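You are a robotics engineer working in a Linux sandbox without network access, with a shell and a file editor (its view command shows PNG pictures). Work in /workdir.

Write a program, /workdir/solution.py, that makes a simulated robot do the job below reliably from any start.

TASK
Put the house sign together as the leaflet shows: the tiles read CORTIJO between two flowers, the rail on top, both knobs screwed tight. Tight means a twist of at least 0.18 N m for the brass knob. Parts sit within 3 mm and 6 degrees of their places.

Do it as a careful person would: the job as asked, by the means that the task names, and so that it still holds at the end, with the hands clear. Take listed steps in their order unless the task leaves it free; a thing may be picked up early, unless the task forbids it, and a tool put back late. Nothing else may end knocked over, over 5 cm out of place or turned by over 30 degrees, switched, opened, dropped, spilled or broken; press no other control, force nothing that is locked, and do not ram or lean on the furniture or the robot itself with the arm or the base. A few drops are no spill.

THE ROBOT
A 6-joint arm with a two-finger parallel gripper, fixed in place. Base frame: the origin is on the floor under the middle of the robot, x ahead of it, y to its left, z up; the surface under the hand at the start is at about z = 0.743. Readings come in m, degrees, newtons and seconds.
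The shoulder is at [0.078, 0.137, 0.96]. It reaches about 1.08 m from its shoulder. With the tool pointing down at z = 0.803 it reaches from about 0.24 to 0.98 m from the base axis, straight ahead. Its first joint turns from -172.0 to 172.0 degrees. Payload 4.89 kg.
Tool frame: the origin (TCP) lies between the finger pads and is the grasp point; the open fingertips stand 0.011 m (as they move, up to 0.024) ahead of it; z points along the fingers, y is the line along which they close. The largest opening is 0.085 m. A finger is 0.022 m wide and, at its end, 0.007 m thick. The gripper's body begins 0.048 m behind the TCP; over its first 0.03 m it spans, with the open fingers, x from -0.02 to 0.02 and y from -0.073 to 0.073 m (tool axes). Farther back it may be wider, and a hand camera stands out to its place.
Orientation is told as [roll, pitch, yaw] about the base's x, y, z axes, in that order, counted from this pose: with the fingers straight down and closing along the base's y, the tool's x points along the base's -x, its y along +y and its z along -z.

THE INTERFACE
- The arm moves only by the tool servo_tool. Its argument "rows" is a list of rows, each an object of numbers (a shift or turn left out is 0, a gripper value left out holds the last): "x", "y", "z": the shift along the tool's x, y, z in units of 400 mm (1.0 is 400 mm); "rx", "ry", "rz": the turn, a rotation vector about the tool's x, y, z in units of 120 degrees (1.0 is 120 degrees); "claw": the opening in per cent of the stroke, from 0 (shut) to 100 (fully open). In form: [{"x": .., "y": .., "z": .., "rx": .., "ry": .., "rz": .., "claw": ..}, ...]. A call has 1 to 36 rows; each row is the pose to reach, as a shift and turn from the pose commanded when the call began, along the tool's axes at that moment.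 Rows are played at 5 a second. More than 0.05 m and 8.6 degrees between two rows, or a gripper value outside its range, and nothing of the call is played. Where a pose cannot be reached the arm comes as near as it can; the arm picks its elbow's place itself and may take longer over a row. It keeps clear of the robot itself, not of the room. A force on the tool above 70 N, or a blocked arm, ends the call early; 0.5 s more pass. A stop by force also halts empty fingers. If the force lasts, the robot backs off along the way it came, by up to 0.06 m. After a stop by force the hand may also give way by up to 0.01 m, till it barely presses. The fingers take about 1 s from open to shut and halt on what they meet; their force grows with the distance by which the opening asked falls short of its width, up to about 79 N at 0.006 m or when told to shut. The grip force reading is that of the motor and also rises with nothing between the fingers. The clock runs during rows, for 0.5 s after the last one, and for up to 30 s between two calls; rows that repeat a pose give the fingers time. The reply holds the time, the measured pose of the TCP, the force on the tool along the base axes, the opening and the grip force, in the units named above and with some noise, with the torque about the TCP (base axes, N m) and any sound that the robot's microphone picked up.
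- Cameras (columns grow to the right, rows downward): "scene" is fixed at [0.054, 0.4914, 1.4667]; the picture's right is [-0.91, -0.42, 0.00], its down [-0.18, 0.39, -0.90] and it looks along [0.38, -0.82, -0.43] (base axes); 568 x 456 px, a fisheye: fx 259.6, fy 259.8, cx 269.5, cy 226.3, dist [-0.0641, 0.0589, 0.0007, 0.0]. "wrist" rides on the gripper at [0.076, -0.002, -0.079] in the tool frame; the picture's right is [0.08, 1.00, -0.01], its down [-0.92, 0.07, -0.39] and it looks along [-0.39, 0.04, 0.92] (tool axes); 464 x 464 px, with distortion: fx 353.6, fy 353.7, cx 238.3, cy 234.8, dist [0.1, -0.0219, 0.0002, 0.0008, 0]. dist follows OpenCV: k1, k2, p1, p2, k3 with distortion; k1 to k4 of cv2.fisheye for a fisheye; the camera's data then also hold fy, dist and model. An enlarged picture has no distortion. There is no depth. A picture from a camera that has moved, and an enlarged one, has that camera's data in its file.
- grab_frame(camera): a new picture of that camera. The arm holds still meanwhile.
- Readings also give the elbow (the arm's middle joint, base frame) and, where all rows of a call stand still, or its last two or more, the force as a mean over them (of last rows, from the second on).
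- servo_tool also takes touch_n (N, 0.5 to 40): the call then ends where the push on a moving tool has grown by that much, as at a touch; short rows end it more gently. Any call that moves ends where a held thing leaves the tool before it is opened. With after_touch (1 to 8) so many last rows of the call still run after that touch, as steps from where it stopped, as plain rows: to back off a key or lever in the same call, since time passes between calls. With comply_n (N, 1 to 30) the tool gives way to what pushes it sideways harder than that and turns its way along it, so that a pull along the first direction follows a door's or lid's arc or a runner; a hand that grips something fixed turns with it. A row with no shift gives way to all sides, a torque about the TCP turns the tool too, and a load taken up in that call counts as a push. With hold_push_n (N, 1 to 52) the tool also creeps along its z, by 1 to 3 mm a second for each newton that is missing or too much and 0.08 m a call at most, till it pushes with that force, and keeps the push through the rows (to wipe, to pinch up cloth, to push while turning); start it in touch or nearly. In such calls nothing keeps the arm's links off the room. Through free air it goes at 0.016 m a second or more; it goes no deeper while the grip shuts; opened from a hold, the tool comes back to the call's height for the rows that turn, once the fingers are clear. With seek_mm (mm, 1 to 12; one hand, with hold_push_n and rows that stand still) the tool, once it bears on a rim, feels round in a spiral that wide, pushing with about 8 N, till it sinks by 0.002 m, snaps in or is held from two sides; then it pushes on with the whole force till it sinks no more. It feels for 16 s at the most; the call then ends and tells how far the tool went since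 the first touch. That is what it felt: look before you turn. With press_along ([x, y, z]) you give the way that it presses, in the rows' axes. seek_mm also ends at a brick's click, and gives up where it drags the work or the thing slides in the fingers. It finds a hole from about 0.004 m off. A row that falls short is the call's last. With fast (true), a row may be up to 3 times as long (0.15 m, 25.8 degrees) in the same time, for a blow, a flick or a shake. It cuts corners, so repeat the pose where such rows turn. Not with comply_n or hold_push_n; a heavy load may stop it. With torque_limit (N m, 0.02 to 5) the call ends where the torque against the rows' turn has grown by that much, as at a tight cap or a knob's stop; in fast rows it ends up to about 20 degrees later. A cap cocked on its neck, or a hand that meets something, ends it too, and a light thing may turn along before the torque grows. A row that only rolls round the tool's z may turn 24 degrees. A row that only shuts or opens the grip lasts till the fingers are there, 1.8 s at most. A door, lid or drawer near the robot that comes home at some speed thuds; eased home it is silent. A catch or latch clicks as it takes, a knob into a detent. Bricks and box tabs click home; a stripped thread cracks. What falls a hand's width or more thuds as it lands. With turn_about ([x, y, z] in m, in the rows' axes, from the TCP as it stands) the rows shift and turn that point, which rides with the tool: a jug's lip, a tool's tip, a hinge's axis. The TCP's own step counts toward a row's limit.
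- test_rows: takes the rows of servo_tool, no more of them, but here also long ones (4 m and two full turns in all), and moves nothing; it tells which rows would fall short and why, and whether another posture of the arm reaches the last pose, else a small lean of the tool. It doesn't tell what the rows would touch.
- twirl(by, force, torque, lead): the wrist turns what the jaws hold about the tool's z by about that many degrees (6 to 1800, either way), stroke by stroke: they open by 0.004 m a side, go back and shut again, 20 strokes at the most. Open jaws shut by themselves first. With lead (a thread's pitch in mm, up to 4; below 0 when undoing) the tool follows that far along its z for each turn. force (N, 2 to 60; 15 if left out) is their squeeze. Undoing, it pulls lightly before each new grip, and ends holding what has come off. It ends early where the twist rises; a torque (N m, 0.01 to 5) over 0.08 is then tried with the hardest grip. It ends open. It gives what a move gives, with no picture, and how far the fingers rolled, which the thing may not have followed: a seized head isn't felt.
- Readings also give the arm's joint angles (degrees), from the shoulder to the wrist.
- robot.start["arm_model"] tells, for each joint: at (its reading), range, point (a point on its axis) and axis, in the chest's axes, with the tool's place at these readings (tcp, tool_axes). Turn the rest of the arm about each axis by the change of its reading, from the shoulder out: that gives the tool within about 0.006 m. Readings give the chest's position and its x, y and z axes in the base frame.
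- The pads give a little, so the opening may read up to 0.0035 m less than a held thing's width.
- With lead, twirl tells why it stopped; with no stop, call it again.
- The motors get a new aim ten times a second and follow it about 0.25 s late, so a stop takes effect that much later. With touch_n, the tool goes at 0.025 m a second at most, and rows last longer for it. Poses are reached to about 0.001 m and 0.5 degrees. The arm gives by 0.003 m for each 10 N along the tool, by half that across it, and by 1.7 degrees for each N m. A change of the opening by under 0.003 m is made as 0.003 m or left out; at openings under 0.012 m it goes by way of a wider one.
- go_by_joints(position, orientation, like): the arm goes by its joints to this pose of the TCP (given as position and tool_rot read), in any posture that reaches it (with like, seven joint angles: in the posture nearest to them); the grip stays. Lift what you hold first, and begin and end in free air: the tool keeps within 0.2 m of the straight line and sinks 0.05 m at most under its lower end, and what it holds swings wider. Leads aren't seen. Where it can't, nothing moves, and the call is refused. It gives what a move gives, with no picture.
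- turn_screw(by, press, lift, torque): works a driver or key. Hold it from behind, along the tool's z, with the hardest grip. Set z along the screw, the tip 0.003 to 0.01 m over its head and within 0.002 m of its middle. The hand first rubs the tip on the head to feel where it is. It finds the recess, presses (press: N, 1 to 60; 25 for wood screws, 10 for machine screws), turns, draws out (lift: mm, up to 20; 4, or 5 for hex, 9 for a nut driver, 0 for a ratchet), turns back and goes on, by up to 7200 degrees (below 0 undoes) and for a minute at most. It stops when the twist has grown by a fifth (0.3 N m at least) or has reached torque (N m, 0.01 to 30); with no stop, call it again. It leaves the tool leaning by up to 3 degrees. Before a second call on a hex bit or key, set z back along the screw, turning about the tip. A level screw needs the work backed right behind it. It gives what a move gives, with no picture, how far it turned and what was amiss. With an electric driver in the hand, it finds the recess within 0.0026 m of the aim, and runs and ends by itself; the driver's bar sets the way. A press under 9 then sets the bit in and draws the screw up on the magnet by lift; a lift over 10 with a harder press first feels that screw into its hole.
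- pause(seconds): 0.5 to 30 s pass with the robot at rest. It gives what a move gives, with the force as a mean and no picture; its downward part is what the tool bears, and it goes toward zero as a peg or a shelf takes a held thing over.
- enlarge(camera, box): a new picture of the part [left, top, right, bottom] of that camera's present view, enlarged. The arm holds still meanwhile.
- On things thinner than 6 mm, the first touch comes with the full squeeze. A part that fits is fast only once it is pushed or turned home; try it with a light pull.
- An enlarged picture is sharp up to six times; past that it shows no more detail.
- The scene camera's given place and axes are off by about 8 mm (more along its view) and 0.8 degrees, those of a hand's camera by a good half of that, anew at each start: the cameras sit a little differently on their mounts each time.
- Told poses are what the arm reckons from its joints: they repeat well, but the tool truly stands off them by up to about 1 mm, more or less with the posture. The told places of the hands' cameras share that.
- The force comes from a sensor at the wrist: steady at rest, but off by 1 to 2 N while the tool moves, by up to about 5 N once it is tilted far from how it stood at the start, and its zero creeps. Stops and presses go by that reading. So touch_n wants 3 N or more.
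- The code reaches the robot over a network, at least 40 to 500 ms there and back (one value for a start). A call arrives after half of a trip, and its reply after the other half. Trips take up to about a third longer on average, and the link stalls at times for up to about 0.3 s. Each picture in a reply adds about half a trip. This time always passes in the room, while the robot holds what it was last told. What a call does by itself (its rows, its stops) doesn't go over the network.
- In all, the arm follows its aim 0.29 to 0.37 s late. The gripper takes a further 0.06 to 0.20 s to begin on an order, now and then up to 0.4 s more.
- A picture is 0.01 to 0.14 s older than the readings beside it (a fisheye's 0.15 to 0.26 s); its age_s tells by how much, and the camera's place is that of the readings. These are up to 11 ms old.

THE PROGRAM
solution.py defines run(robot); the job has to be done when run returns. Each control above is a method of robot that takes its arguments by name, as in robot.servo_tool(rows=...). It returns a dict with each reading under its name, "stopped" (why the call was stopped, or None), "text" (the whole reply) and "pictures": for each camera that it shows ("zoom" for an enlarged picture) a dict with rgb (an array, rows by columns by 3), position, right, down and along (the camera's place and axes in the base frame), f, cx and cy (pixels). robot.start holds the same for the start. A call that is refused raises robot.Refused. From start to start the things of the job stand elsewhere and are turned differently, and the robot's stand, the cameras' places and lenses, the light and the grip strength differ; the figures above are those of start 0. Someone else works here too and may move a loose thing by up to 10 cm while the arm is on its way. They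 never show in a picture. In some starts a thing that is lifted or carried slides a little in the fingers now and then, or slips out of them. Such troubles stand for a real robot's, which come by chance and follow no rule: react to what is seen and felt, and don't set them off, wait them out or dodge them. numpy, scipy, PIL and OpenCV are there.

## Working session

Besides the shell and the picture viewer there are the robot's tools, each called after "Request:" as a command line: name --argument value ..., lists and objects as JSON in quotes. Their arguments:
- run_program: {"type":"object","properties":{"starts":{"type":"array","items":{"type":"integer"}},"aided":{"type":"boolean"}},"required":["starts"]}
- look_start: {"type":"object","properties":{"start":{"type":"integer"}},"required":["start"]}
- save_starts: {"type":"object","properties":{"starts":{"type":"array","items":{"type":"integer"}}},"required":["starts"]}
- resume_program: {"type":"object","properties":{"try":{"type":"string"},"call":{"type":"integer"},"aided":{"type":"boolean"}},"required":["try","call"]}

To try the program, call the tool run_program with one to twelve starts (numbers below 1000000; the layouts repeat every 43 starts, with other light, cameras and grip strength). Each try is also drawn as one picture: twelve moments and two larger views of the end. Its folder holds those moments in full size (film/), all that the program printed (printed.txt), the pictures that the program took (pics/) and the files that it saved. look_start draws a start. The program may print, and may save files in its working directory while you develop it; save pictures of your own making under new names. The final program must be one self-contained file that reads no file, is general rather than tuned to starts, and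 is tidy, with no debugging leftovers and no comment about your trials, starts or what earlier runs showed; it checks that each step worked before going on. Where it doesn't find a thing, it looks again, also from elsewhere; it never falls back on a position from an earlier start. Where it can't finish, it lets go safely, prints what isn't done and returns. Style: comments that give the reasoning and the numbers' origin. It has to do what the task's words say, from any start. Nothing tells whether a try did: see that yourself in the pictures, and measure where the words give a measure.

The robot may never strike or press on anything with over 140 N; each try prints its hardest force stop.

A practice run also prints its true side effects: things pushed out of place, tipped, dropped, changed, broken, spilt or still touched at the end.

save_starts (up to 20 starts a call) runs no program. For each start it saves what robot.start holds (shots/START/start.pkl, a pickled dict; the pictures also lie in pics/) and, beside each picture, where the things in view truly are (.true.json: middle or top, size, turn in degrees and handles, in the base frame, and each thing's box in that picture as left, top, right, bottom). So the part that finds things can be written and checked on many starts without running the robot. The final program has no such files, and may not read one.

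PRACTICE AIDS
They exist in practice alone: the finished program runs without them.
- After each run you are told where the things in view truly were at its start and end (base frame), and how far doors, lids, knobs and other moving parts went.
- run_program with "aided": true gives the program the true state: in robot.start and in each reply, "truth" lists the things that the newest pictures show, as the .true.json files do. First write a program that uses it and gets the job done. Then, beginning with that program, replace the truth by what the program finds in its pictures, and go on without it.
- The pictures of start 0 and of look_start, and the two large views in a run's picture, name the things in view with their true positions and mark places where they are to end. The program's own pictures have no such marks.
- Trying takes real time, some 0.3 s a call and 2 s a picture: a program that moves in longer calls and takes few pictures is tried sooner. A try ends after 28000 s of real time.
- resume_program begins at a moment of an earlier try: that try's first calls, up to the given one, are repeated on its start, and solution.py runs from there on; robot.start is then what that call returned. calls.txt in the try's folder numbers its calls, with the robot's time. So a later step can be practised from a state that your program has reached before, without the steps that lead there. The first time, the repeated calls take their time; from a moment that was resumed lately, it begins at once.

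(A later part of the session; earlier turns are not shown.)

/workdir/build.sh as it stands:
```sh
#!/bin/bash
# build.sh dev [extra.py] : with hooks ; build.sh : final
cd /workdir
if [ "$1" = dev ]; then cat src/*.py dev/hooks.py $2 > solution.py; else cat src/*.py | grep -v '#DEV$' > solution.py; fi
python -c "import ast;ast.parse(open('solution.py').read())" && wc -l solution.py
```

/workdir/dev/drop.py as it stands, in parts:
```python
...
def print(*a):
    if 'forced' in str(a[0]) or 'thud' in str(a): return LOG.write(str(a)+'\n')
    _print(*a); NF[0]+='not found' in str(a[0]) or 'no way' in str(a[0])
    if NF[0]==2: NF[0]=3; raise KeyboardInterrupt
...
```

Request:
run_program --starts '[132973,737210,777073,728785,640507,787740,897864,361182,657711,216489,773813,420268]' --aided false

```text
start 132973: the program ran to its end; ended at 1452 s after 657 calls; force stops 0; side effects: none; picture: runs/050_start132973/film.png
truly, at the start (base frame, m): iron sign frame middle [0.911, -0.107, 0.786], turned 68.0 degrees; flower tile middle [0.494, -0.415, 0.777], turned -138.0 degrees; letter c tile middle [0.535, -0.405, 0.777], turned -138.0 degrees; letter o tile middle [0.678, 0.006, 0.777], turned 79.0 degrees; letter r tile middle [0.567, -0.377, 0.777], turned -139.0 degrees; letter t tile middle [0.67, -0.037, 0.777], turned 79.0 degrees; letter i tile middle [0.598, -0.35, 0.777], turned -139.0 degrees; letter j tile middle [0.627, -0.152, 0.777], turned 78.0 degrees; letter o tile middle [0.662, -0.08, 0.777], turned 79.0 degrees; flower tile middle [0.653, -0.124, 0.777], turned 78.0 degrees; top rail middle [0.823, 0.027, 0.748], turned -96.0 degrees; long tile holder middle [0.662, -0.08, 0.749], turned -101.0 degrees
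truly, at the end (base frame, m): iron sign frame middle [0.903, -0.104, 0.786], turned 72.0 degrees; flower tile middle [0.945, 0.024, 0.783], turned 72.0 degrees; letter c tile middle [0.872, -0.2, 0.783], turned 72.0 degrees; letter o tile middle [0.934, -0.008, 0.783], turned 72.0 degrees; letter r tile middle [0.893, -0.136, 0.783], turned 72.0 degrees; letter t tile middle [0.903, -0.104, 0.783], turned 72.0 degrees; letter i tile middle [0.913, -0.072, 0.783], turned 72.0 degrees; letter j tile middle [0.924, -0.04, 0.783], turned 72.0 degrees; letter o tile middle [0.882, -0.168, 0.783], turned 72.0 degrees; flower tile middle [0.862, -0.231, 0.783], turned 72.0 degrees; top rail middle [0.903, -0.104, 0.813], turned -108.0 degrees; brass knob middle [0.953, 0.05, 0.836], turned -90.0 degrees; long tile holder middle [0.661, -0.08, 0.749], turned -101.0 degrees
Trouble with tile 9 (flower): the flower doesn't go down into its place.
! 425 950.6 [0.7219, -0.2408, 0.9144] 0.0 {'heard': 'thud', 'stopped in row 7': 'the held thing left the tool;
Trouble with starting the right knob: a move ended early: stopped in row 7: the held thing left the tool; the 
The knobs are tightened to 0.41 and 0.32 N m.
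The sign is put together.
real 1251 pics 164 calls 493

start 737210: the program ran to its end; ended at 1133 s after 492 calls; force stops 0; side effects: none; picture: runs/050_start737210/film.png
truly, at the start (base frame, m): iron sign frame middle [0.696, 0.334, 0.778], turned -14.0 degrees; flower tile middle [0.678, 0.679, 0.769], turned -95.0 degrees; letter c tile middle [0.657, 0.492, 0.769], turned 84.0 degrees; letter o tile middle [0.667, 0.586, 0.769], turned -96.0 degrees; letter r tile middle [0.621, 0.228, 0.769], turned 67.0 degrees; letter t tile middle [0.567, 0.104, 0.769], turned -114.0 degrees; letter i tile middle [0.603, 0.187, 0.769], turned 67.0 degrees; letter j tile middle [0.672, 0.632, 0.769], turned 85.0 degrees; letter o tile middle [0.662, 0.539, 0.769], turned 84.0 degrees; flower tile middle [0.585, 0.145, 0.769], turned -114.0 degrees; top rail middle [0.885, 0.614, 0.737], turned -119.0 degrees; brass knob middle [0.85, 0.076, 0.748], turned -68.0 degrees; brass knob middle [0.879, 0.044, 0.748], turned -60.0 degrees; short tile holder middle [0.594, 0.166, 0.739], turned -113.0 degrees; pantry light switch middle [0.473, -0.293, 1.171], turned to 10.0 degrees (shut -10.0, open 10.0)
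truly, at the end (base frame, m): iron sign frame middle [0.696, 0.334, 0.778], turned -14.0 degrees; flower tile middle [0.835, 0.3, 0.775], turned -14.0 degrees; letter o tile middle [0.8, 0.309, 0.775], turned -14.0 degrees; letter r tile middle [0.661, 0.342, 0.775], turned -14.0 degrees; letter t tile middle [0.696, 0.334, 0.775], turned -14.0 degrees; letter i tile middle [0.73, 0.326, 0.775], turned -14.0 degrees; letter j tile middle [0.766, 0.317, 0.775], turned -14.0 degrees; letter o tile middle [0.626, 0.351, 0.775], turned -14.0 degrees; top rail middle [0.696, 0.335, 0.806], turned 166.0 degrees; brass knob middle [0.529, 0.374, 0.831], turned -24.0 degrees; brass knob middle [0.862, 0.293, 0.831], turned -48.0 degrees; short tile holder middle [0.594, 0.166, 0.739], turned -113.0 degrees
truly, parts that move: pantry light switch turns from -10 (shut) to 10 (open) degrees: 10 at the start, 10 to 10 on the way, 10 at the end
The knobs are tightened to 0.30 and 0.35 N m.
The sign is put together.
real 1068 pics 131 calls 361

start 777073: the program ran to its end; ended at 1033 s after 485 calls; force stops 0; side effects: none; picture: runs/050_start777073/film.png
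truly, at the start (base frame, m): iron sign frame middle [0.83, 0.306, 0.775], turned -89.0 degrees; letter c tile middle [0.573, 0.491, 0.766], turned -39.0 degrees; letter o tile middle [0.541, 0.52, 0.766], turned -42.0 degrees; letter r tile middle [0.67, 0.403, 0.766], turned 137.0 degrees; letter t tile middle [0.631, 0.214, 0.767], turned 128.0 degrees; letter i tile middle [0.605, 0.461, 0.766], turned -43.0 degrees; letter o tile middle [0.638, 0.432, 0.766], turned 138.0 degrees; flower tile middle [0.588, 0.236, 0.767], turned 124.0 degrees; top rail middle [0.78, 0.708, 0.737], turned -76.0 degrees
truly, at the end (base frame, m): iron sign frame middle [0.83, 0.306, 0.775], turned -89.0 degrees; flower tile middle [0.833, 0.173, 0.772], turned -89.0 degrees; letter c tile middle [0.828, 0.405, 0.772], turned -89.0 degrees; letter o tile middle [0.832, 0.206, 0.772], turned -89.0 degrees; letter r tile middle [0.829, 0.339, 0.772], turned -89.0 degrees; letter t tile middle [0.83, 0.305, 0.772], turned -89.0 degrees; letter i tile middle [0.831, 0.272, 0.772], turned -89.0 degrees; letter j tile middle [0.831, 0.239, 0.772], turned -89.0 degrees; letter o tile middle [0.829, 0.372, 0.772], turned -89.0 degrees; flower tile middle [0.827, 0.438, 0.772], turned -89.0 degrees; top rail middle [0.83, 0.307, 0.801], turned -89.0 degrees; brass knob middle [0.826, 0.465, 0.824], turned -9.0 degrees; brass knob middle [0.833, 0.146, 0.824], turned -126.0 degrees; short tile holder middle [0.644, 0.198, 0.739], turned -53.0 degrees; long tile holder middle [0.605, 0.461, 0.739], turned -42.0 degrees
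truly, parts that move: kitchen light switch turns from -10 (shut) to 10 (open) degrees: 10 at the start, 10 to 10 on the way, 10 at the end; pantry light switch turns from -10 (shut) to 10 (open) degrees: 10 at the start, 10 to 10 on the way, 10 at the end
The knobs are tightened to 0.33 and 0.32 N m.
The sign is put together.
real 967 pics 131 calls 354

start 728785: the program ran to its end; ended at 1197 s after 485 calls; force stops 0; side effects: none; picture: runs/050_start728785/film.png
truly, at the start (base frame, m): iron sign frame middle [0.754, 0.191, 0.786], turned -174.0 degrees; flower tile middle [0.846, 0.435, 0.777], turned -53.0 degrees; letter c tile middle [0.65, -0.062, 0.777], turned 64.0 degrees; letter o tile middle [0.924, 0.329, 0.777], turned -53.0 degrees; letter r tile middle [0.898, 0.364, 0.777], turned -53.0 degrees; letter t tile middle [0.67, -0.022, 0.777], turned -112.0 degrees; letter i tile middle [0.708, 0.058, 0.777], turned -116.0 degrees; letter j tile middle [0.689, 0.018, 0.777], turned 64.0 degrees; letter o tile middle [0.851, 0.389, 0.777], turned 128.0 degrees; flower tile middle [0.82, 0.47, 0.777], turned 127.0 degrees; top rail middle [0.99, 0.352, 0.748], turned -91.0 degrees
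truly, at the end (base frame, m): iron sign frame middle [0.754, 0.19, 0.786], turned -174.0 degrees; flower tile middle [0.887, 0.203, 0.783], turned -174.0 degrees; letter c tile middle [0.853, 0.2, 0.783], turned -174.0 degrees; letter o tile middle [0.82, 0.196, 0.783], turned -174.0 degrees; letter r tile middle [0.788, 0.193, 0.783], turned -174.0 degrees; letter t tile middle [0.753, 0.189, 0.783], turned -174.0 degrees; letter i tile middle [0.721, 0.186, 0.783], turned -174.0 degrees; letter j tile middle [0.687, 0.183, 0.783], turned -174.0 degrees; letter o tile middle [0.655, 0.18, 0.783], turned -174.0 degrees; flower tile middle [0.621, 0.176, 0.783], turned -174.0 degrees; top rail middle [0.755, 0.189, 0.812], turned 6.0 degrees; brass knob middle [0.913, 0.206, 0.834], turned -81.0 degrees; brass knob middle [0.595, 0.174, 0.834], turned -8.0 degrees; short tile holder middle [0.681, -0.002, 0.749], turned -115.0 degrees
truly, parts that move: kitchen light switch turns from -10 (shut) to 10 (open) degrees: 10 at the start, 10 to 10 on the way, 10 at the end; pantry light switch turns from -10 (shut) to 10 (open) degrees: 10 at the start, 10 to 10 on the way, 10 at the end
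The knobs are tightened to 0.31 and 0.32 N m.
The sign is put together.
real 1051 pics 131 calls 354

start 640507: the program ran to its end; ended at 1119 s after 499 calls; force stops 0; side effects: none; picture: runs/050_start640507/film.png
truly, at the start (base frame, m): iron sign frame middle [0.826, 0.346, 0.785], turned -81.0 degrees; flower tile middle [0.549, 0.549, 0.776], turned 71.0 degrees; letter c tile middle [0.58, 0.093, 0.775], turned -70.0 degrees; letter o tile middle [0.545, 0.131, 0.775], turned 107.0 degrees; letter r tile middle [0.516, 0.461, 0.776], turned 69.0 degrees; letter t tile middle [0.581, 0.638, 0.776], turned 70.0 degrees; letter i tile middle [0.532, 0.505, 0.776], turned -111.0 degrees; letter j tile middle [0.551, 0.174, 0.775], turned 110.0 degrees; letter o tile middle [0.539, 0.588, 0.776], turned -106.0 degrees; flower tile middle [0.595, 0.053, 0.775], turned 110.0 degrees; top rail middle [0.706, 0.578, 0.744], turned -83.0 degrees; brass knob middle [0.723, 0.193, 0.755], turned -93.0 degrees; brass knob middle [0.8, 0.086, 0.755], turned -41.0 degrees; long tile holder middle [0.549, 0.549, 0.746], turned -110.0 degrees
truly, at the end (base frame, m): iron sign frame middle [0.827, 0.346, 0.785], turned -81.0 degrees; flower tile middle [0.804, 0.488, 0.782], turned -81.0 degrees; letter c tile middle [0.81, 0.453, 0.782], turned -81.0 degrees; letter o tile middle [0.843, 0.24, 0.782], turned -81.0 degrees; letter r tile middle [0.821, 0.382, 0.782], turned -81.0 degrees; letter t tile middle [0.827, 0.346, 0.782], turned -81.0 degrees; letter i tile middle [0.832, 0.31, 0.782], turned -81.0 degrees; letter j tile middle [0.838, 0.274, 0.782], turned -81.0 degrees; letter o tile middle [0.815, 0.417, 0.782],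 turned -81.0 degrees; flower tile middle [0.849, 0.204, 0.782], turned -81.0 degrees; top rail middle [0.826, 0.347, 0.813], turned -81.0 degrees; brass knob middle [0.799, 0.516, 0.838], turned 96.0 degrees; brass knob middle [0.854, 0.176, 0.838], turned 166.0 degrees; short tile holder middle [0.573, 0.113, 0.745], turned -70.0 degrees
The knobs are tightened to 0.31 and 0.34 N m.
The sign is put together.
real 1009 pics 139 calls 360

start 787740: the program ran to its end; ended at 1284 s after 516 calls; force stops 0; side effects: none; picture: runs/050_start787740/film.png
truly, at the start (base frame, m): iron sign frame middle [0.673, 0.291, 0.784], turned -165.0 degrees; flower tile middle [0.699, 0.473, 0.775], turned 88.0 degrees; letter c tile middle [0.562, 0.072, 0.775], turned 83.0 degrees; letter o tile middle [0.703, 0.608, 0.775], turned 88.0 degrees; letter r tile middle [0.595, 0.138, 0.775], turned -100.0 degrees; letter t tile middle [0.7, 0.518, 0.775], turned 88.0 degrees; letter i tile middle [0.574, 0.016, 0.775], turned 80.0 degrees; letter j tile middle [0.702, 0.563, 0.775], turned 88.0 degrees; letter o tile middle [0.705, 0.653, 0.775], turned 88.0 degrees; flower tile middle [0.588, 0.097, 0.775], turned -100.0 degrees; top rail middle [0.814, 0.583, 0.745], turned 111.0 degrees; brass knob middle [0.679, 0.138, 0.755], turned -92.0 degrees; brass knob middle [0.719, 0.012, 0.751], turned -28.0 degrees; short tile holder middle [0.585, 0.077, 0.746], turned -100.0 degrees
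truly, at the end (base frame, m): iron sign frame middle [0.673, 0.291, 0.784], turned -165.0 degrees; flower tile middle [0.806, 0.327, 0.781], turned -165.0 degrees; letter c tile middle [0.773, 0.318, 0.781], turned -165.0 degrees; letter o tile middle [0.739, 0.309, 0.781], turned -165.0 degrees; letter r tile middle [0.706, 0.3, 0.781], turned -165.0 degrees; letter t tile middle [0.672, 0.291, 0.781], turned -165.0 degrees; letter i tile middle [0.639, 0.282, 0.781], turned -165.0 degrees; letter j tile middle [0.606, 0.273, 0.781], turned -165.0 degrees; letter o tile middle [0.573, 0.264, 0.781], turned -165.0 degrees; flower tile middle [0.54, 0.255, 0.781], turned -165.0 degrees; top rail middle [0.673, 0.291, 0.811], turned -165.0 degrees; brass knob middle [0.832, 0.334, 0.834], turned 147.0 degrees; brass knob middle [0.513, 0.248, 0.834], turned -46.0 degrees; long tile holder middle [0.703, 0.563, 0.746], turned -93.0 degrees
The knobs are tightened to 0.38 and 0.32 N m.
The sign is put together.
real 1116 pics 136 calls 380

start 897864: the program ran to its end; ended at 1011 s after 505 calls; force stops 0; side effects: none; picture: runs/050_start897864/film.png
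truly, at the start (base frame, m): iron sign frame middle [0.622, 0.26, 0.778], turned -170.0 degrees; flower tile middle [0.648, 0.137, 0.771], turned 85.0 degrees; letter c tile middle [0.641, 0.043, 0.771], turned -93.0 degrees; letter o tile middle [0.645, 0.09, 0.771], turned 82.0 degrees; letter r tile middle [0.601, 0.533, 0.77], turned -85.0 degrees; letter t tile middle [0.616, 0.408, 0.77], turned -83.0 degrees; letter i tile middle [0.611, 0.449, 0.77], turned -85.0 degrees; letter j tile middle [0.637, -0.004, 0.771], turned -95.0 degrees; letter o tile middle [0.621, 0.366, 0.77], turned 95.0 degrees; flower tile middle [0.587, 0.477, 0.77], turned -90.0 degrees; top rail middle [0.789, 0.505, 0.742], turned -131.0 degrees; brass knob middle [0.735, -0.016, 0.748], turned -50.0 degrees; brass knob middle [0.826, -0.077, 0.752], turned -78.0 degrees; short tile holder middle [0.643, 0.067, 0.744], turned -95.0 degrees; long tile holder middle [0.611, 0.449, 0.743], turned -83.0 degrees
truly, at the end (base frame, m): iron sign frame middle [0.623, 0.26, 0.778], turned -170.0 degrees; flower tile middle [0.748, 0.282, 0.776], turned -170.0 degrees; letter c tile middle [0.717, 0.276, 0.776], turned -170.0 degrees; letter o tile middle [0.528, 0.243, 0.776], turned -170.0 degrees; letter r tile middle [0.654, 0.265, 0.776], turned -170.0 degrees; letter t tile middle [0.622, 0.26, 0.776], turned -170.0 degrees; letter i tile middle [0.592, 0.254, 0.776], turned -170.0 degrees; letter j tile middle [0.559, 0.249, 0.776], turned -170.0 degrees; letter o tile middle [0.685, 0.271, 0.776], turned -170.0 degrees; flower tile middle [0.497, 0.238, 0.776], turned -170.0 degrees; top rail middle [0.623, 0.26, 0.803], turned -170.0 degrees; brass knob middle [0.472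, 0.233, 0.825], turned 13.0 degrees; brass knob middle [0.774, 0.287, 0.825], turned 45.0 degrees; long tile holder middle [0.611, 0.449, 0.743], turned -83.0 degrees
The knobs are tightened to 0.31 and 0.35 N m.
The sign is put together.
real 974 pics 132 calls 373

start 361182: the program ran to its end; ended at 1150 s after 540 calls; force stops 0; side effects: none; picture: runs/050_start361182/film.png
truly, at the start (base frame, m): iron sign frame middle [0.863, 0.313, 0.775], turned -85.0 degrees; flower tile middle [0.611, 0.218, 0.766], turned 129.0 degrees; letter c tile middle [0.598, 0.505, 0.767], turned 115.0 degrees; letter o tile middle [0.631, 0.49, 0.767], turned 118.0 degrees; letter r tile middle [0.652, 0.452, 0.767], turned -60.0 degrees; letter t tile middle [0.668, 0.146, 0.766], turned -52.0 degrees; letter i tile middle [0.582, 0.253, 0.766], turned 129.0 degrees; letter j tile middle [0.64, 0.182, 0.766], turned 129.0 degrees; letter o tile middle [0.673, 0.414, 0.767], turned 119.0 degrees; flower tile middle [0.701, 0.363, 0.767], turned 119.0 degrees; top rail middle [0.74, 0.643, 0.737], turned -105.0 degrees; brass knob middle [0.756, 0.105, 0.747], turned -108.0 degrees; brass knob middle [0.776, -0.048, 0.743], turned -152.0 degrees; short tile holder middle [0.625, 0.2, 0.739], turned -51.0 degrees; long tile holder middle [0.652, 0.452, 0.739], turned -61.0 degrees
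truly, at the end (base frame, m): iron sign frame middle [0.846, 0.312, 0.775], turned -82.0 degrees; flower tile middle [0.863, 0.181, 0.773], turned -82.0 degrees; letter c tile middle [0.833, 0.41, 0.773], turned -82.0 degrees; letter o tile middle [0.859, 0.214, 0.773], turned -82.0 degrees; letter r tile middle [0.841, 0.344, 0.773], turned -82.0 degrees; letter t tile middle [0.846, 0.311, 0.773], turned -82.0 degrees; letter i tile middle [0.85, 0.279, 0.773], turned -82.0 degrees; letter j tile middle [0.854, 0.247, 0.773], turned -82.0 degrees; letter o tile middle [0.837, 0.378, 0.773], turned -82.0 degrees; flower tile middle [0.828, 0.443, 0.773], turned -82.0 degrees; top rail middle [0.846, 0.313, 0.801], turned -82.0 degrees; brass knob middle [0.825, 0.469, 0.824], turned -161.0 degrees; brass knob middle [0.866, 0.154, 0.824], turned 21.0 degrees; short tile holder middle [0.625, 0.2, 0.739], turned -51.0 degrees; long tile holder middle [0.651, 0.451, 0.739], turned -60.0 degrees
The knobs are tightened to 0.28 and 0.25 N m.
The sign is put together.
real 1072 pics 140 calls 400

start 657711: the program ran to its end; ended at 1439 s after 575 calls; force stops 0; side effects: none; picture: runs/050_start657711/film.png
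truly, at the start (base frame, m): iron sign frame middle [0.442, 0.738, 0.785], turned -51.0 degrees; flower tile middle [0.369, 0.543, 0.777], turned 152.0 degrees; letter c tile middle [0.137, 0.609, 0.776], turned 152.0 degrees; letter o tile middle [0.097, 0.63, 0.776], turned 152.0 degrees; letter r tile middle [0.452, 0.5, 0.777], turned -27.0 degrees; letter t tile middle [0.058, 0.651, 0.776], turned 152.0 degrees; letter i tile middle [0.176, 0.587, 0.776], turned 151.0 degrees; letter j tile middle [0.491, 0.48, 0.777], turned -27.0 degrees; letter o tile middle [0.215, 0.566, 0.776], turned 152.0 degrees; flower tile middle [0.409, 0.5, 0.777], turned 154.0 degrees; top rail middle [0.144, 0.921, 0.746], turned -63.0 degrees; brass knob middle [0.502, 0.543, 0.757], turned -84.0 degrees; brass knob middle [0.604, 0.44, 0.757], turned -30.0 degrees; kitchen light switch middle [0.6, 0.063, 1.181], turned to 10.0 degrees (shut -10.0, open 10.0); pantry light switch middle [0.504, -0.025, 1.181], turned to 10.0 degrees (shut -10.0, open 10.0)
truly, at the end (base frame, m): iron sign frame middle [0.436, 0.735, 0.785], turned -50.0 degrees; letter o tile middle [0.501, 0.657, 0.782], turned -50.0 degrees; letter r tile middle [0.415, 0.761, 0.782], turned -50.0 degrees; letter t tile middle [0.436, 0.735, 0.782], turned -50.0 degrees; letter i tile middle [0.458, 0.709, 0.782], turned -50.0 degrees; letter j tile middle [0.48, 0.682, 0.782], turned -50.0 degrees; letter o tile middle [0.392, 0.787, 0.783], turned -50.0 degrees; flower tile middle [0.523, 0.631, 0.782], turned -50.0 degrees; top rail middle [0.436, 0.735, 0.812], turned -50.0 degrees; brass knob middle [0.331, 0.86, 0.835], turned 124.0 degrees; brass knob middle [0.541, 0.609, 0.835], turned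 20.0 degrees; short tile holder middle [0.434, 0.512, 0.749], turned -27.0 degrees; long tile holder middle [0.137, 0.61, 0.748], turned -28.0 degrees
truly, parts that move: kitchen light switch turns from -10 (shut) to 10 (open) degrees: 10 at the start, 10 to 10 on the way, 10 at the end; pantry light switch turns from -10 (shut) to 10 (open) degrees: 10 at the start, 10 to 10 on the way, 10 at the end
Trouble with tile 2 (C): the C has met nothing.
Trouble with the rail: a move ended early: stopped in row 1: the held thing left the tool; the commanded pose 
The knobs are tightened to 0.31 and 0.30 N m.
The sign is put together.
real 1288 pics 154 calls 421

start 216489: the program ran to its end; ended at 1379 s after 550 calls; force stops 1, the hardest at 70 N; side effects: none; picture: runs/050_start216489/film.png
truly, at the start (base frame, m): iron sign frame middle [0.836, 0.363, 0.787], turned -91.0 degrees; flower tile middle [0.607, 0.114, 0.779], turned 98.0 degrees; letter c tile middle [0.594, 0.06, 0.779], turned 89.0 degrees; letter o tile middle [0.612, 0.543, 0.779], turned 75.0 degrees; letter r tile middle [0.618, 0.031, 0.779], turned 98.0 degrees; letter t tile middle [0.602, 0.155, 0.779], turned -82.0 degrees; letter i tile middle [0.602, 0.503, 0.779], turned 73.0 degrees; letter j tile middle [0.592, 0.463, 0.779], turned -107.0 degrees; letter o tile middle [0.581, 0.424, 0.779], turned 75.0 degrees; flower tile middle [0.623, 0.582, 0.779], turned 75.0 degrees; top rail middle [0.726, 0.587, 0.751], turned -114.0 degrees; brass knob middle [0.835, 0.13, 0.757], turned 109.0 degrees; brass knob middle [0.707, 0.16, 0.761], turned -44.0 degrees; kitchen light switch middle [0.481, -0.244, 1.186], turned to 10.0 degrees (shut -10.0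, open 10.0); pantry light switch middle [0.351, -0.24, 1.186], turned to 10.0 degrees (shut -10.0, open 10.0); short tile holder middle [0.61, 0.093, 0.753], turned -82.0 degrees
truly, at the end (base frame, m): iron sign frame middle [0.82, 0.349, 0.787], turned -85.0 degrees; flower tile middle [0.831, 0.224, 0.784], turned -85.0 degrees; letter c tile middle [0.812, 0.442, 0.784], turned -85.0 degrees; letter o tile middle [0.829, 0.255, 0.784], turned -85.0 degrees; letter r tile middle [0.817, 0.379, 0.784], turned -85.0 degrees; letter t tile middle [0.82, 0.348, 0.784], turned -85.0 degrees; letter i tile middle [0.823, 0.317, 0.784], turned -85.0 degrees; letter j tile middle [0.826, 0.286, 0.784], turned -85.0 degrees; letter o tile middle [0.815, 0.41, 0.784], turned -85.0 degrees; flower tile middle [0.809, 0.473, 0.784], turned -85.0 degrees; top rail middle [0.821, 0.348, 0.812], turned -85.0 degrees; brass knob middle [0.833, 0.199, 0.833], turned -174.0 degrees; brass knob middle [0.807, 0.498, 0.833], turned 69.0 degrees; short tile holder middle [0.61, 0.093, 0.753], turned -82.0 degrees; long tile holder middle [0.602, 0.503, 0.753], turned -105.0 degrees
truly, parts that move: kitchen light switch turns from -10 (shut) to 10 (open) degrees: 10 at the start, 10 to 10 on the way, 10 at the end; pantry light switch turns from -10 (shut) to 10 (open) degrees: 10 at the start, 10 to 10 on the way, 10 at the end
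The knobs are tightened to 0.32 and 0.30 N m.
The sign is put together.
real 1226 pics 139 calls 411

start 773813: the program ran to its end; ended at 1263 s after 538 calls; force stops 0; side effects: none; picture: runs/050_start773813/film.png
truly, at the start (base frame, m): iron sign frame middle [0.861, 0.252, 0.785], turned -80.0 degrees; flower tile middle [0.601, 0.424, 0.777], turned 73.0 degrees; letter c tile middle [0.649, 0.582, 0.777], turned 73.0 degrees; letter o tile middle [0.637, 0.542, 0.777], turned 73.0 degrees; letter r tile middle [0.563, 0.171, 0.777], turned -111.0 degrees; letter t tile middle [0.578, 0.21, 0.777], turned 69.0 degrees; letter i tile middle [0.594, 0.249, 0.777], turned -111.0 degrees; letter j tile middle [0.625, 0.503, 0.777], turned 75.0 degrees; letter o tile middle [0.547, 0.132, 0.777], turned -111.0 degrees; flower tile middle [0.613, 0.463, 0.777], turned 73.0 degrees; top rail middle [0.736, 0.701, 0.749], turned -99.0 degrees; brass knob middle [0.776, 0.177, 0.755], turned -11.0 degrees; brass knob middle [0.744, 0.097, 0.755], turned -141.0 degrees; short tile holder middle [0.571, 0.191, 0.751], turned -111.0 degrees
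truly, at the end (base frame, m): iron sign frame middle [0.861, 0.251, 0.785], turned -81.0 degrees; flower tile middle [0.882, 0.127, 0.782], turned -81.0 degrees; letter c tile middle [0.847, 0.344, 0.782], turned -81.0 degrees; letter o tile middle [0.852, 0.313, 0.782], turned -81.0 degrees; letter r tile middle [0.857, 0.282, 0.782], turned -81.0 degrees; letter t tile middle [0.862, 0.251, 0.782], turned -81.0 degrees; letter i tile middle [0.867, 0.219, 0.782], turned -81.0 degrees; letter j tile middle [0.872, 0.19, 0.782], turned -81.0 degrees; letter o tile middle [0.877, 0.158, 0.782], turned -81.0 degrees; flower tile middle [0.842, 0.375, 0.782], turned -81.0 degrees; top rail middle [0.862, 0.251, 0.81], turned -81.0 degrees; brass knob middle [0.837, 0.399, 0.831], turned 30.0 degrees; brass knob middle [0.885, 0.102, 0.831], turned 172.0 degrees; short tile holder middle [0.57, 0.191, 0.751], turned -112.0 degrees
The knobs are tightened to 0.34 and 0.33 N m.
The sign is put together.
real 1169 pics 142 calls 396

start 420268: the program ran to its end; ended at 1152 s after 541 calls; force stops 0; side effects: none; picture: runs/050_start420268/film.png
truly, at the start (base frame, m): iron sign frame middle [0.909, 0.01, 0.772], turned -90.0 degrees; flower tile middle [0.715, 0.202, 0.764], turned -111.0 degrees; letter c tile middle [0.714, -0.249, 0.764], turned 69.0 degrees; letter o tile middle [0.699, -0.29, 0.764], turned 69.0 degrees; letter r tile middle [0.669, 0.089, 0.764], turned 69.0 degrees; letter t tile middle [0.729, -0.209, 0.764], turned 69.0 degrees; letter i tile middle [0.685, 0.127, 0.764], turned 69.0 degrees; letter j tile middle [0.744, -0.168, 0.764], turned 70.0 degrees; letter o tile middle [0.7, 0.165, 0.764],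 turned 68.0 degrees; flower tile middle [0.71, 0.244, 0.764], turned -109.0 degrees; top rail middle [0.802, 0.159, 0.737], turned -100.0 degrees; brass knob middle [0.89, -0.275, 0.746], turned -40.0 degrees; brass knob middle [0.816, -0.338, 0.742], turned 139.0 degrees; kitchen light switch middle [0.522, -0.675, 1.171], turned to 10.0 degrees (shut -10.0, open 10.0)
truly, at the end (base frame, m): iron sign frame middle [0.909, 0.009, 0.772], turned -90.0 degrees; flower tile middle [0.911, 0.134, 0.77], turned -90.0 degrees; letter c tile middle [0.91, 0.103, 0.77], turned -90.0 degrees; letter o tile middle [0.909, -0.084, 0.77], turned -90.0 degrees; letter r tile middle [0.91, 0.04, 0.77], turned -90.0 degrees; letter t tile middle [0.91, 0.01, 0.77], turned -90.0 degrees; letter i tile middle [0.909, -0.022, 0.77], turned -90.0 degrees; letter j tile middle [0.909, -0.052, 0.77], turned -90.0 degrees; letter o tile middle [0.91, 0.071, 0.77], turned -90.0 degrees; flower tile middle [0.909, -0.115, 0.77], turned -90.0 degrees; top rail middle [0.91, 0.009, 0.796], turned -90.0 degrees; brass knob middle [0.911, 0.159, 0.818], turned -35.0 degrees; brass knob middle [0.908, -0.14, 0.818], turned -143.0 degrees; short tile holder middle [0.722, -0.229, 0.738], turned -110.0 degrees; long tile holder middle [0.7, 0.165, 0.738], turned -112.0 degrees
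truly, parts that move: kitchen light switch turns from -10 (shut) to 10 (open) degrees: 10 at the start, 10 to 10 on the way, 10 at the end
Trouble with starting the left knob: the fingers shut to 0.0 mm at the knob.
The knobs are tightened to 0.30 and 0.30 N m.
The sign is put together.
real 1062 pics 150 calls 391
```

```bash
cd /workdir; grep -n -B6 -A5 "above\|force stop\|70 N\|backed" runs/050_start216489/log.txt | cut -c1-230 | head -40; echo ----; sed -n '/== tile 9/,/== the rail/p' runs/050_start132973/log.txt | cut -c1-90; echo ----; sed -n '/== tile 2/,/== tile 3/p' runs/050_start657711/log.txt | cut -c1-130; echo ---; grep "twists\|swing" runs/050_start361182/log.txt | cut -c1-200
```

```text
78-== the rail call 262 pic 78 t 682.8 real 575
79-  measure frame [-0.2 -0.   0. ] [0. 0. 0.] m 0.95
80-  measure rail [-0.2 -0.3 -0. ] [-0.   0.  -0.1] m 0.97
81-  picked rail x0 g8 z-6 w18 t0 l0 look [0.  0.6 0. ] [0. 0. 0.] m 0.89 w 0.3
82-  hold [ 0.  -0.  -0.3] [0.  1.1 0. ] 0.94 0.95 
83-  over [-0.  -0.3  0. ] 0.95
84:   ! 283 732.7 [0.8204, 0.3481, 0.8316] 0.0169 {'stopped in row 15': 'the force on the tool passed its limit at 70 N (the readings are from after the stop); the commanded pose is now the measured one'}
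85:  lower [-0.5  0.1 -0.8] stopped in row 15: the force on the tool passed its limit at 70 N (the readings are from after the stop); the commanded pose is now the measured one
86-  measure frame [-0.1  0.2  0. ] [ 0.    0.   -0.33] m 0.98
87-  accept rail [-0.9  0.  -0.1] [-0.   0.   0.2] 0.85
88-== starting the left knob call 297 pic 91 t 763.1 real 634
89-  measure frame [0.5 0.  0. ] [ 0.    0.   -0.05] m 0.98
90-  picked knob x0 g9 z3 w25 t0 l0 look [-0.4  0.3  0. ] [0. 0. 0.] m 0.95 w -0.2
----
== tile 9 (flower) call 252 pic 75 t 575.6 real 495
  picked flower x0 g7 z38 w7 t0 l0 look [ 0.4 -0.1  0. ] [0.   0.   0.83] m 0.95 w 0.4
  hold [-0.6  0.  -3.2] [0. 0. 0.] 0.64 0.89 
  over [ 0.  -0.2  0. ] 0.91
  lower [-0.4  0.3  5.2] stopped in row 17: the force on the tool changed by as much as wa
  lower [-0.8  0.   5.4] stopped in row 18: the force on the tool changed by as much as wa
  lower [-0.7 -0.1 14.1] stopped in row 14: the force on the tool changed by as much as wa
  lower [-0.6 -1.4  5.2] stopped in row 18: the force on the tool changed by as much as wa
  lower [-0.8  0.5  5.1] stopped in row 17: the force on the tool changed by as much as wa
  lower [-1.8 -0.6  5.1] stopped in row 17: the force on the tool changed by as much as wa
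  lower [-0.1 -0.1 13.9] stopped in row 13: the force on the tool changed by as much as wa
  lower [-0.9 -0.3 14.1] stopped in row 13: the force on the tool changed by as much as wa
  lower [ 0.2 -0.3 14.1] stopped in row 13: the force on the tool changed by as much as wa
Trouble with tile 9 (flower): the flower doesn't go down into its place.
  measure frame [0.6 0.  0. ] [0.   0.   0.03] m 0.91
  enter 84 flower [ 0.6822 -0.2664  0.741 ] yaw -0.1 up 1.00 m 0.83 
  picked flower x0 g7 z38 w7 t0 l0 look [ 0.  -0.1 -0. ] [-0.   -0.    0.29] m 0.90 w 0.4
  hold [0.1 0.  1. ] [0. 0. 0.] 0.82 0.93 
  over [0.  0.1 0. ] 0.90
  lower [-0.1  0.1  0.1] None
  accept flower [-0.4  0.1  0.7] [ 0. -0. -0.] 0.95
== the rail call 336 pic 88 t 773.8 real 664
----
== tile 2 (C) call 120 pic 49 t 296.6 real 285
  picked C x0 g7 z38 w7 t0 l0 look [-0.1 -0.   0. ] [0.   0.   0.45] m 0.93 w 0.2
  hold [-0.1 -0.  -3.7] [0. 0. 0.] 0.62 0.78 
  over [-0.  -0.2  0. ] 0.95
  lower [-0.   0.1 -4.5] None
Trouble with tile 2 (C): the C has met nothing.
  measure frame [-0.3 -0.4  0. ] [ 0.    0.   -0.05] m 0.94
  enter 58 C [0.2829 0.6741 0.7388] yaw 0.1 up 1.00 m 0.88 
  picked C x0 g7 z38 w7 t0 l0 look [-0.3 -0.5  0. ] [0.  0.  0.8] m 0.96 w 0.2
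  hold [-0.2  0.   0. ] [0. 0. 0.] 0.86 0.89 
  over [ 0.  -0.1  0. ] 0.96
  lower [ 0.4 -0.4 -0.5] None
  accept C [ 0.3 -0.1 -0.3] [ 0.   0.1 -0. ] 0.96
== tile 3 (O) call 167 pic 62 t 421.9 real 375
---
  twists [0.16, 0.17, 0.07, 0.08, 0.3, 0.24, 0.18, 0.38, 0.26] 0.01
  swing 0.3 [0.99 0.99 0.54 0.51 0.51 0.49 0.42 0.39]
  twists [0.14, 0.07, 0.12, 0.14, 0.02, 0.15, 0.25, 0.11, 0.36, 0.29, 0.24] -0.02
  swing 0.2 [0.96 0.71 0.43 0.45 0.41 0.39 0.41 0.4 ]
```

```bash
cd /workdir && sed -n '278,286p' runs/050_start216489/calls.txt; grep -l "passed its limit" runs/0*/log.txt; cat > /tmp/x.py <<'E'
def _run(robot):
    robot.start['arm_model']=None
    r=robot.start; builtins.print(r['position'],r['tool_rot'])
    r=robot.servo_tool(rows=[{'z':0.002*(i+1)/0.4} for i in range(4)],touch_n=6)
    for i in range(11):
        r=robot.servo_tool(rows=[{'z':0.002/0.4}])
        builtins.print(r['position'],r['contact_force'],r['torque'],r['stopped'] or '')
run=_run
E
./build.sh dev /tmp/x.py
```

```text
278 724.0 s servo_tool
279 724.5 s enlarge
280 725.2 s enlarge
281 727.1 s servo_tool
282 728.3 s servo_tool
283 732.7 s servo_tool
284 734.6 s servo_tool
285 736.7 s servo_tool
286 739.9 s servo_tool
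runs/029_start23/log.txt
runs/029_start8612/log.txt
runs/050_start216489/log.txt
2260 solution.py
```

Request:
resume_program --try "050_start216489" --call 282 --aided true

```text
start 216489: the program ran to its end; ended at 744 s after 12 calls; force stops 0; side effects: sign rail is still touched; picture: runs/051_start216489/film.png
truly, at the start (base frame, m): iron sign frame middle [0.836, 0.363, 0.787], turned -91.0 degrees; flower tile middle [0.607, 0.114, 0.779], turned 98.0 degrees; letter c tile middle [0.594, 0.06, 0.779], turned 89.0 degrees; letter o tile middle [0.612, 0.543, 0.779], turned 75.0 degrees; letter r tile middle [0.618, 0.031, 0.779], turned 98.0 degrees; letter t tile middle [0.602, 0.155, 0.779], turned -82.0 degrees; letter i tile middle [0.602, 0.503, 0.779], turned 73.0 degrees; letter j tile middle [0.592, 0.463, 0.779], turned -107.0 degrees; letter o tile middle [0.581, 0.424, 0.779], turned 75.0 degrees; flower tile middle [0.623, 0.582, 0.779], turned 75.0 degrees; top rail middle [0.726, 0.587, 0.751], turned -114.0 degrees; brass knob middle [0.835, 0.13, 0.757], turned 109.0 degrees; brass knob middle [0.707, 0.16, 0.761], turned -44.0 degrees; kitchen light switch middle [0.481, -0.244, 1.186], turned to 10.0 degrees (shut -10.0, open 10.0); pantry light switch middle [0.351, -0.24, 1.186], turned to 10.0 degrees (shut -10.0, open 10.0); short tile holder middle [0.61, 0.093, 0.753], turned -82.0 degrees
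truly, at the end (base frame, m): iron sign frame middle [0.82, 0.348, 0.787], turned -85.0 degrees; flower tile middle [0.832, 0.224, 0.784], turned -85.0 degrees; letter c tile middle [0.812, 0.442, 0.784], turned -85.0 degrees; letter o tile middle [0.829, 0.255, 0.784], turned -85.0 degrees; letter r tile middle [0.817, 0.379, 0.784], turned -85.0 degrees; letter t tile middle [0.821, 0.348, 0.784], turned -85.0 degrees; letter i tile middle [0.823, 0.317, 0.784], turned -85.0 degrees; letter j tile middle [0.826, 0.286, 0.784], turned -85.0 degrees; letter o tile middle [0.814, 0.41, 0.784], turned -85.0 degrees; flower tile middle [0.809, 0.472, 0.784], turned -85.0 degrees; top rail middle [0.82, 0.348, 0.812], turned -85.0 degrees; brass knob middle [0.835, 0.13, 0.757], turned 109.0 degrees; brass knob middle [0.707, 0.16, 0.761], turned -44.0 degrees; sign leaflet middle [1.028, 0.328, 0.875], turned -91.0 degrees; long tile holder middle [0.602, 0.503, 0.753], turned -105.0 degrees; short tile holder middle [0.61, 0.093, 0.753], turned -82.0 degrees
truly, parts that move: kitchen light switch turns from -10 (shut) to 10 (open) degrees: 10 at the start, 10 to 10 on the way, 10 at the end; pantry light switch turns from -10 (shut) to 10 (open) degrees: 10 at the start, 10 to 10 on the way, 10 at the end
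[0.8208, 0.3484, 0.8572] [0.1, -0.2, -84.7]
[0.8208, 0.3483, 0.8471] [0.2, 0.1, -2.4] [0.0, 0.06, 0.02] 
[0.8204, 0.3484, 0.8454] [0.2, 0.0, -2.7] [0.02, 0.04, 0.01] 
[0.8208, 0.3484, 0.8434] [0.7, -0.1, -2.4] [0.03, 0.11, 0.0] 
[0.8198, 0.3481, 0.8412] [0.8, 0.3, -2.3] [-0.01, 0.11, 0.02] 
[0.82, 0.3481, 0.839] [0.5, 0.4, -2.7] [-0.02, 0.07, 0.01] 
[0.8199, 0.3481, 0.8373] [0.2, 0.8, -2.2] [-0.08, 0.03, 0.02] 
[0.8199, 0.348, 0.8352] [0.7, 0.5, -2.2] [-0.02, 0.08, 0.01] 
[0.8201, 0.3481, 0.8336] [0.9, 0.3, -1.4] [0.07, 0.14, 0.01] 
[0.8202, 0.3482, 0.8323] [0.4, 0.5, -0.2] [0.25, 0.12, 0.04] 
[0.8202, 0.3482, 0.8323] [-1.0, -0.4, 4.6] [0.29, 0.13, 0.05] 
[0.8202, 0.3482, 0.8323] [-1.5, -0.9, 7.5] [0.33, 0.18, 0.06]
```

```bash
cd /workdir && grep -B4 -A2 "passed its limit" runs/029_start23/log.txt runs/029_start8612/log.txt -h | cut -c1-170; head -3 runs/029_start23/printed.txt; cat > /tmp/x.py <<'E'
def _run(robot):
    r=robot.start; z0=r['position'][2]; o=[]
    for k in range(12):
        r=robot.servo_tool(rows=[{'z':0.002*(i+1)/0.4} for i in range(15)],touch_n=6)
        o.append((r['position'][2],r['contact_force'][2],(r['stopped'] or '')[15:50]))
        d=z0-r['position'][2]
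        r=robot.servo_tool(rows=[{'z':-d*(i+1)/6/0.4} for i in range(6)])
        r=robot.servo_tool(rows=[{'z':-(z0-r['position'][2])/0.4}])
    for x in o: builtins.print(*x)
run=_run
E
./build.sh dev /tmp/x.py
```

```text
  picked rail x0 g8 z-6 w18 t18 l-4 look [-0.   0.4 -0. ] [0. 0. 0.] m 0.92 w 0.5
  lower [-0.1 -0.2 -0.1] stopped in row 10: the force on the tool changed by as much as was asked; the commanded pose now lies on the row's line, as far along as the tool
  measure rail [ 0.1  0.4 -0. ] [-0.    0.    0.25] m 0.94
  picked rail x0 g8 z-6 w18 t-30 l0 look [-0.  -0.4  0. ] [0. 0. 0.] m 0.91 w -0.0
   ! 500 1269.4 [0.5075, 0.3292, 0.8402] 0.0183 {'stopped in row 26': 'the force on the tool passed its limit at 86 N (the readings are from after the stop); the commande
Trouble with the rail: a move ended early: stopped in row 26: the force on the tool passed its limit at 86 N (the readings are from after the stop); the commanded pose is
  measure frame [-1.   0.9  0. ] [0.   0.   0.14] m 0.94
  enter 168 rail [0.8136 0.5839 0.7456] yaw 107.8 up 1.00 m 0.81 | true top rail [-0.4 -0.1] yaw 108.0 tilt 0 z 0.738
--
  picked rail x0 g4 z1 w18 t0 l14 look [-0.   0.1  0. ] [0. 0. 0.] m 0.86 w -1.0
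  hold [ 0.  -0.2  0.6] [0.  2.  0.5] 0.80 0.82 TRUE [-0.4  0.9  0.1] tilt 104
  lower [ 0.7 -3.   0.7] None
  enter 265 rail [0.4786 0.2212 0.7437] yaw -75.0 up -1.00 m 0.82 | true top rail [-0.4  0.2] yaw -165.0 tilt 180 z 0.739
   ! 764 1736.0 [0.4804, 0.2148, 0.7714] 0.0019 {'stopped in row 1': 'the force on the tool passed its limit at 70 N (the readings are from after the stop); the commanded
Trouble with the rail: the fingers shut to 1.9 mm at the rail.
Not done: the rail, starting the left knob, starting the right knob, tightening the knobs, the last check of the tiles.
Trouble with the rail: a move ended early: stopped in row 26: the force on the tool passed its limit at 86 N (
The knobs are tightened to 0.39 and 0.30 N m.
The sign is put together.
2262 solution.py
```

Request:
resume_program --try "050_start216489" --call 282 --aided true

```text
start 216489: the program ran to its end; ended at 821 s after 36 calls; force stops 0; side effects: sign rail is still touched; picture: runs/052_start216489/film.png
truly, at the start (base frame, m): iron sign frame middle [0.836, 0.363, 0.787], turned -91.0 degrees; flower tile middle [0.607, 0.114, 0.779], turned 98.0 degrees; letter c tile middle [0.594, 0.06, 0.779], turned 89.0 degrees; letter o tile middle [0.612, 0.543, 0.779], turned 75.0 degrees; letter r tile middle [0.618, 0.031, 0.779], turned 98.0 degrees; letter t tile middle [0.602, 0.155, 0.779], turned -82.0 degrees; letter i tile middle [0.602, 0.503, 0.779], turned 73.0 degrees; letter j tile middle [0.592, 0.463, 0.779], turned -107.0 degrees; letter o tile middle [0.581, 0.424, 0.779], turned 75.0 degrees; flower tile middle [0.623, 0.582, 0.779], turned 75.0 degrees; top rail middle [0.726, 0.587, 0.751], turned -114.0 degrees; brass knob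 middle [0.835, 0.13, 0.757], turned 109.0 degrees; brass knob middle [0.707, 0.16, 0.761], turned -44.0 degrees; kitchen light switch middle [0.481, -0.244, 1.186], turned to 10.0 degrees (shut -10.0, open 10.0); pantry light switch middle [0.351, -0.24, 1.186], turned to 10.0 degrees (shut -10.0, open 10.0); short tile holder middle [0.61, 0.093, 0.753], turned -82.0 degrees
truly, at the end (base frame, m): iron sign frame middle [0.82, 0.348, 0.787], turned -85.0 degrees; flower tile middle [0.832, 0.224, 0.784], turned -85.0 degrees; letter c tile middle [0.812, 0.442, 0.784], turned -85.0 degrees; letter o tile middle [0.829, 0.255, 0.784], turned -85.0 degrees; letter r tile middle [0.817, 0.379, 0.784], turned -85.0 degrees; letter t tile middle [0.821, 0.348, 0.784], turned -85.0 degrees; letter i tile middle [0.824, 0.317, 0.784], turned -85.0 degrees; letter j tile middle [0.826, 0.286, 0.784], turned -85.0 degrees; letter o tile middle [0.814, 0.41, 0.784], turned -85.0 degrees; flower tile middle [0.809, 0.472, 0.784], turned -85.0 degrees; top rail middle [0.821, 0.348, 0.836], turned -85.0 degrees; brass knob middle [0.835, 0.13, 0.757], turned 109.0 degrees; brass knob middle [0.707, 0.16, 0.761], turned -44.0 degrees; sign leaflet middle [1.028, 0.328, 0.875], turned -91.0 degrees; long tile holder middle [0.602, 0.503, 0.753], turned -105.0 degrees; short tile holder middle [0.61, 0.093, 0.753], turned -82.0 degrees
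truly, parts that move: kitchen light switch turns from -10 (shut) to 10 (open) degrees: 10 at the start, 10 to 10 on the way, 10 at the end; pantry light switch turns from -10 (shut) to 10 (open) degrees: 10 at the start, 10 to 10 on the way, 10 at the end
0.8324 -1.6 15: the force on the tool changed b
0.8326 -1.4 15: the force on the tool changed b
0.8326 -1.2 15: the force on the tool changed b
0.8328 -1.3 15: the force on the tool changed b
0.8327 -1.3 15: the force on the tool changed b
0.8326 -1.0 15: the force on the tool changed b
0.8323 -1.8 15: the force on the tool changed b
0.8328 -1.1 15: the force on the tool changed b
0.8325 -1.7 15: the force on the tool changed b
0.8323 -2.6 15: the force on the tool changed b
0.8322 -2.0 15: the force on the tool changed b
0.8321 -2.3 15: the force on the tool changed b
```

```bash
cd /workdir && cat build.sh && ./build.sh && wc solution.py && awk 'length>120 {print FILENAME": "FNR": "length}' solution.py; grep -n "DEV\|truth\|open(\|pickle\|imwrite\|np.save" solution.py | head -20
```

```text
#!/bin/bash
# build.sh dev [extra.py] : with hooks ; build.sh : final
cd /workdir
if [ "$1" = dev ]; then cat src/*.py dev/hooks.py $2 > solution.py; else cat src/*.py | grep -v '#DEV$' > solution.py; fi
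python -c "import ast;ast.parse(open('solution.py').read())" && wc -l solution.py
2152 solution.py
  2152  14206 111667 solution.py
solution.py: 1220: 121
```

```bash
cd /workdir && sed -n 1212,1230p solution.py; ls src; wc -l src/*
```

```text
    """The grasps from which the thing can go straight into the sign."""
    if thing.shape is RAIL:
        return rail_grasps(thing) if thing.pose.R[2, 2] > 0.65 else []
    return (tile_grasps if thing.shape is TILE else knob_grasps)(thing) if thing.stands else []


def fallen_grasps(thing):
    """A tile that doesn't stand is taken across any of its widths that lies nearly level, a knob across its band.
    In a tight spot less of the fingers will do, off the tile's middle, or aslant on the knob, as it is nearly a ball."""
    x, y, z = thing.pose.R.T
    if thing.shape is KNOB:
        upper = thing.corners()[thing.corners()[:, 2] > thing.middle[2] - 6 * MM]
        lines = {yaw: turn(yaw * Z) @ y for yaw in range(-60, 91, 30)}
        spans = [(line, np.ptp(upper @ line) / thing.scale / MM, 15.5, abs(yaw) / 2) for yaw, line in lines.items()]
    else:
        spans = [(z, TILE_HEIGHT, TILE_HEIGHT / 2, 0)]
        spans += [(*span, TILE_HEIGHT / 2 + shift, abs(shift) / 3)
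                  for span in ((x, TILE_WIDTH), (y, TILE_THICK)) for shift in (0, -12, 12, 22)]
    return [Grasp(thing, (0, 0, height), side * across, width, gap, depth, 45, tilt,
00_head.py
10_arm.py
20_view.py
30_fit.py
35_calib.py
40_parts.py
50_find.py
55_read.py
60_bench.py
70_grasp.py
80_scout.py
85_hand.py
90_job.py
   108 src/00_head.py
   148 src/10_arm.py
   160 src/20_view.py
   190 src/30_fit.py
    97 src/35_calib.py
    80 src/40_parts.py
   107 src/50_find.py
    95 src/55_read.py
   158 src/60_bench.py
   181 src/70_grasp.py
   374 src/80_scout.py
   174 src/85_hand.py
   294 src/90_job.py
  2166 total
```

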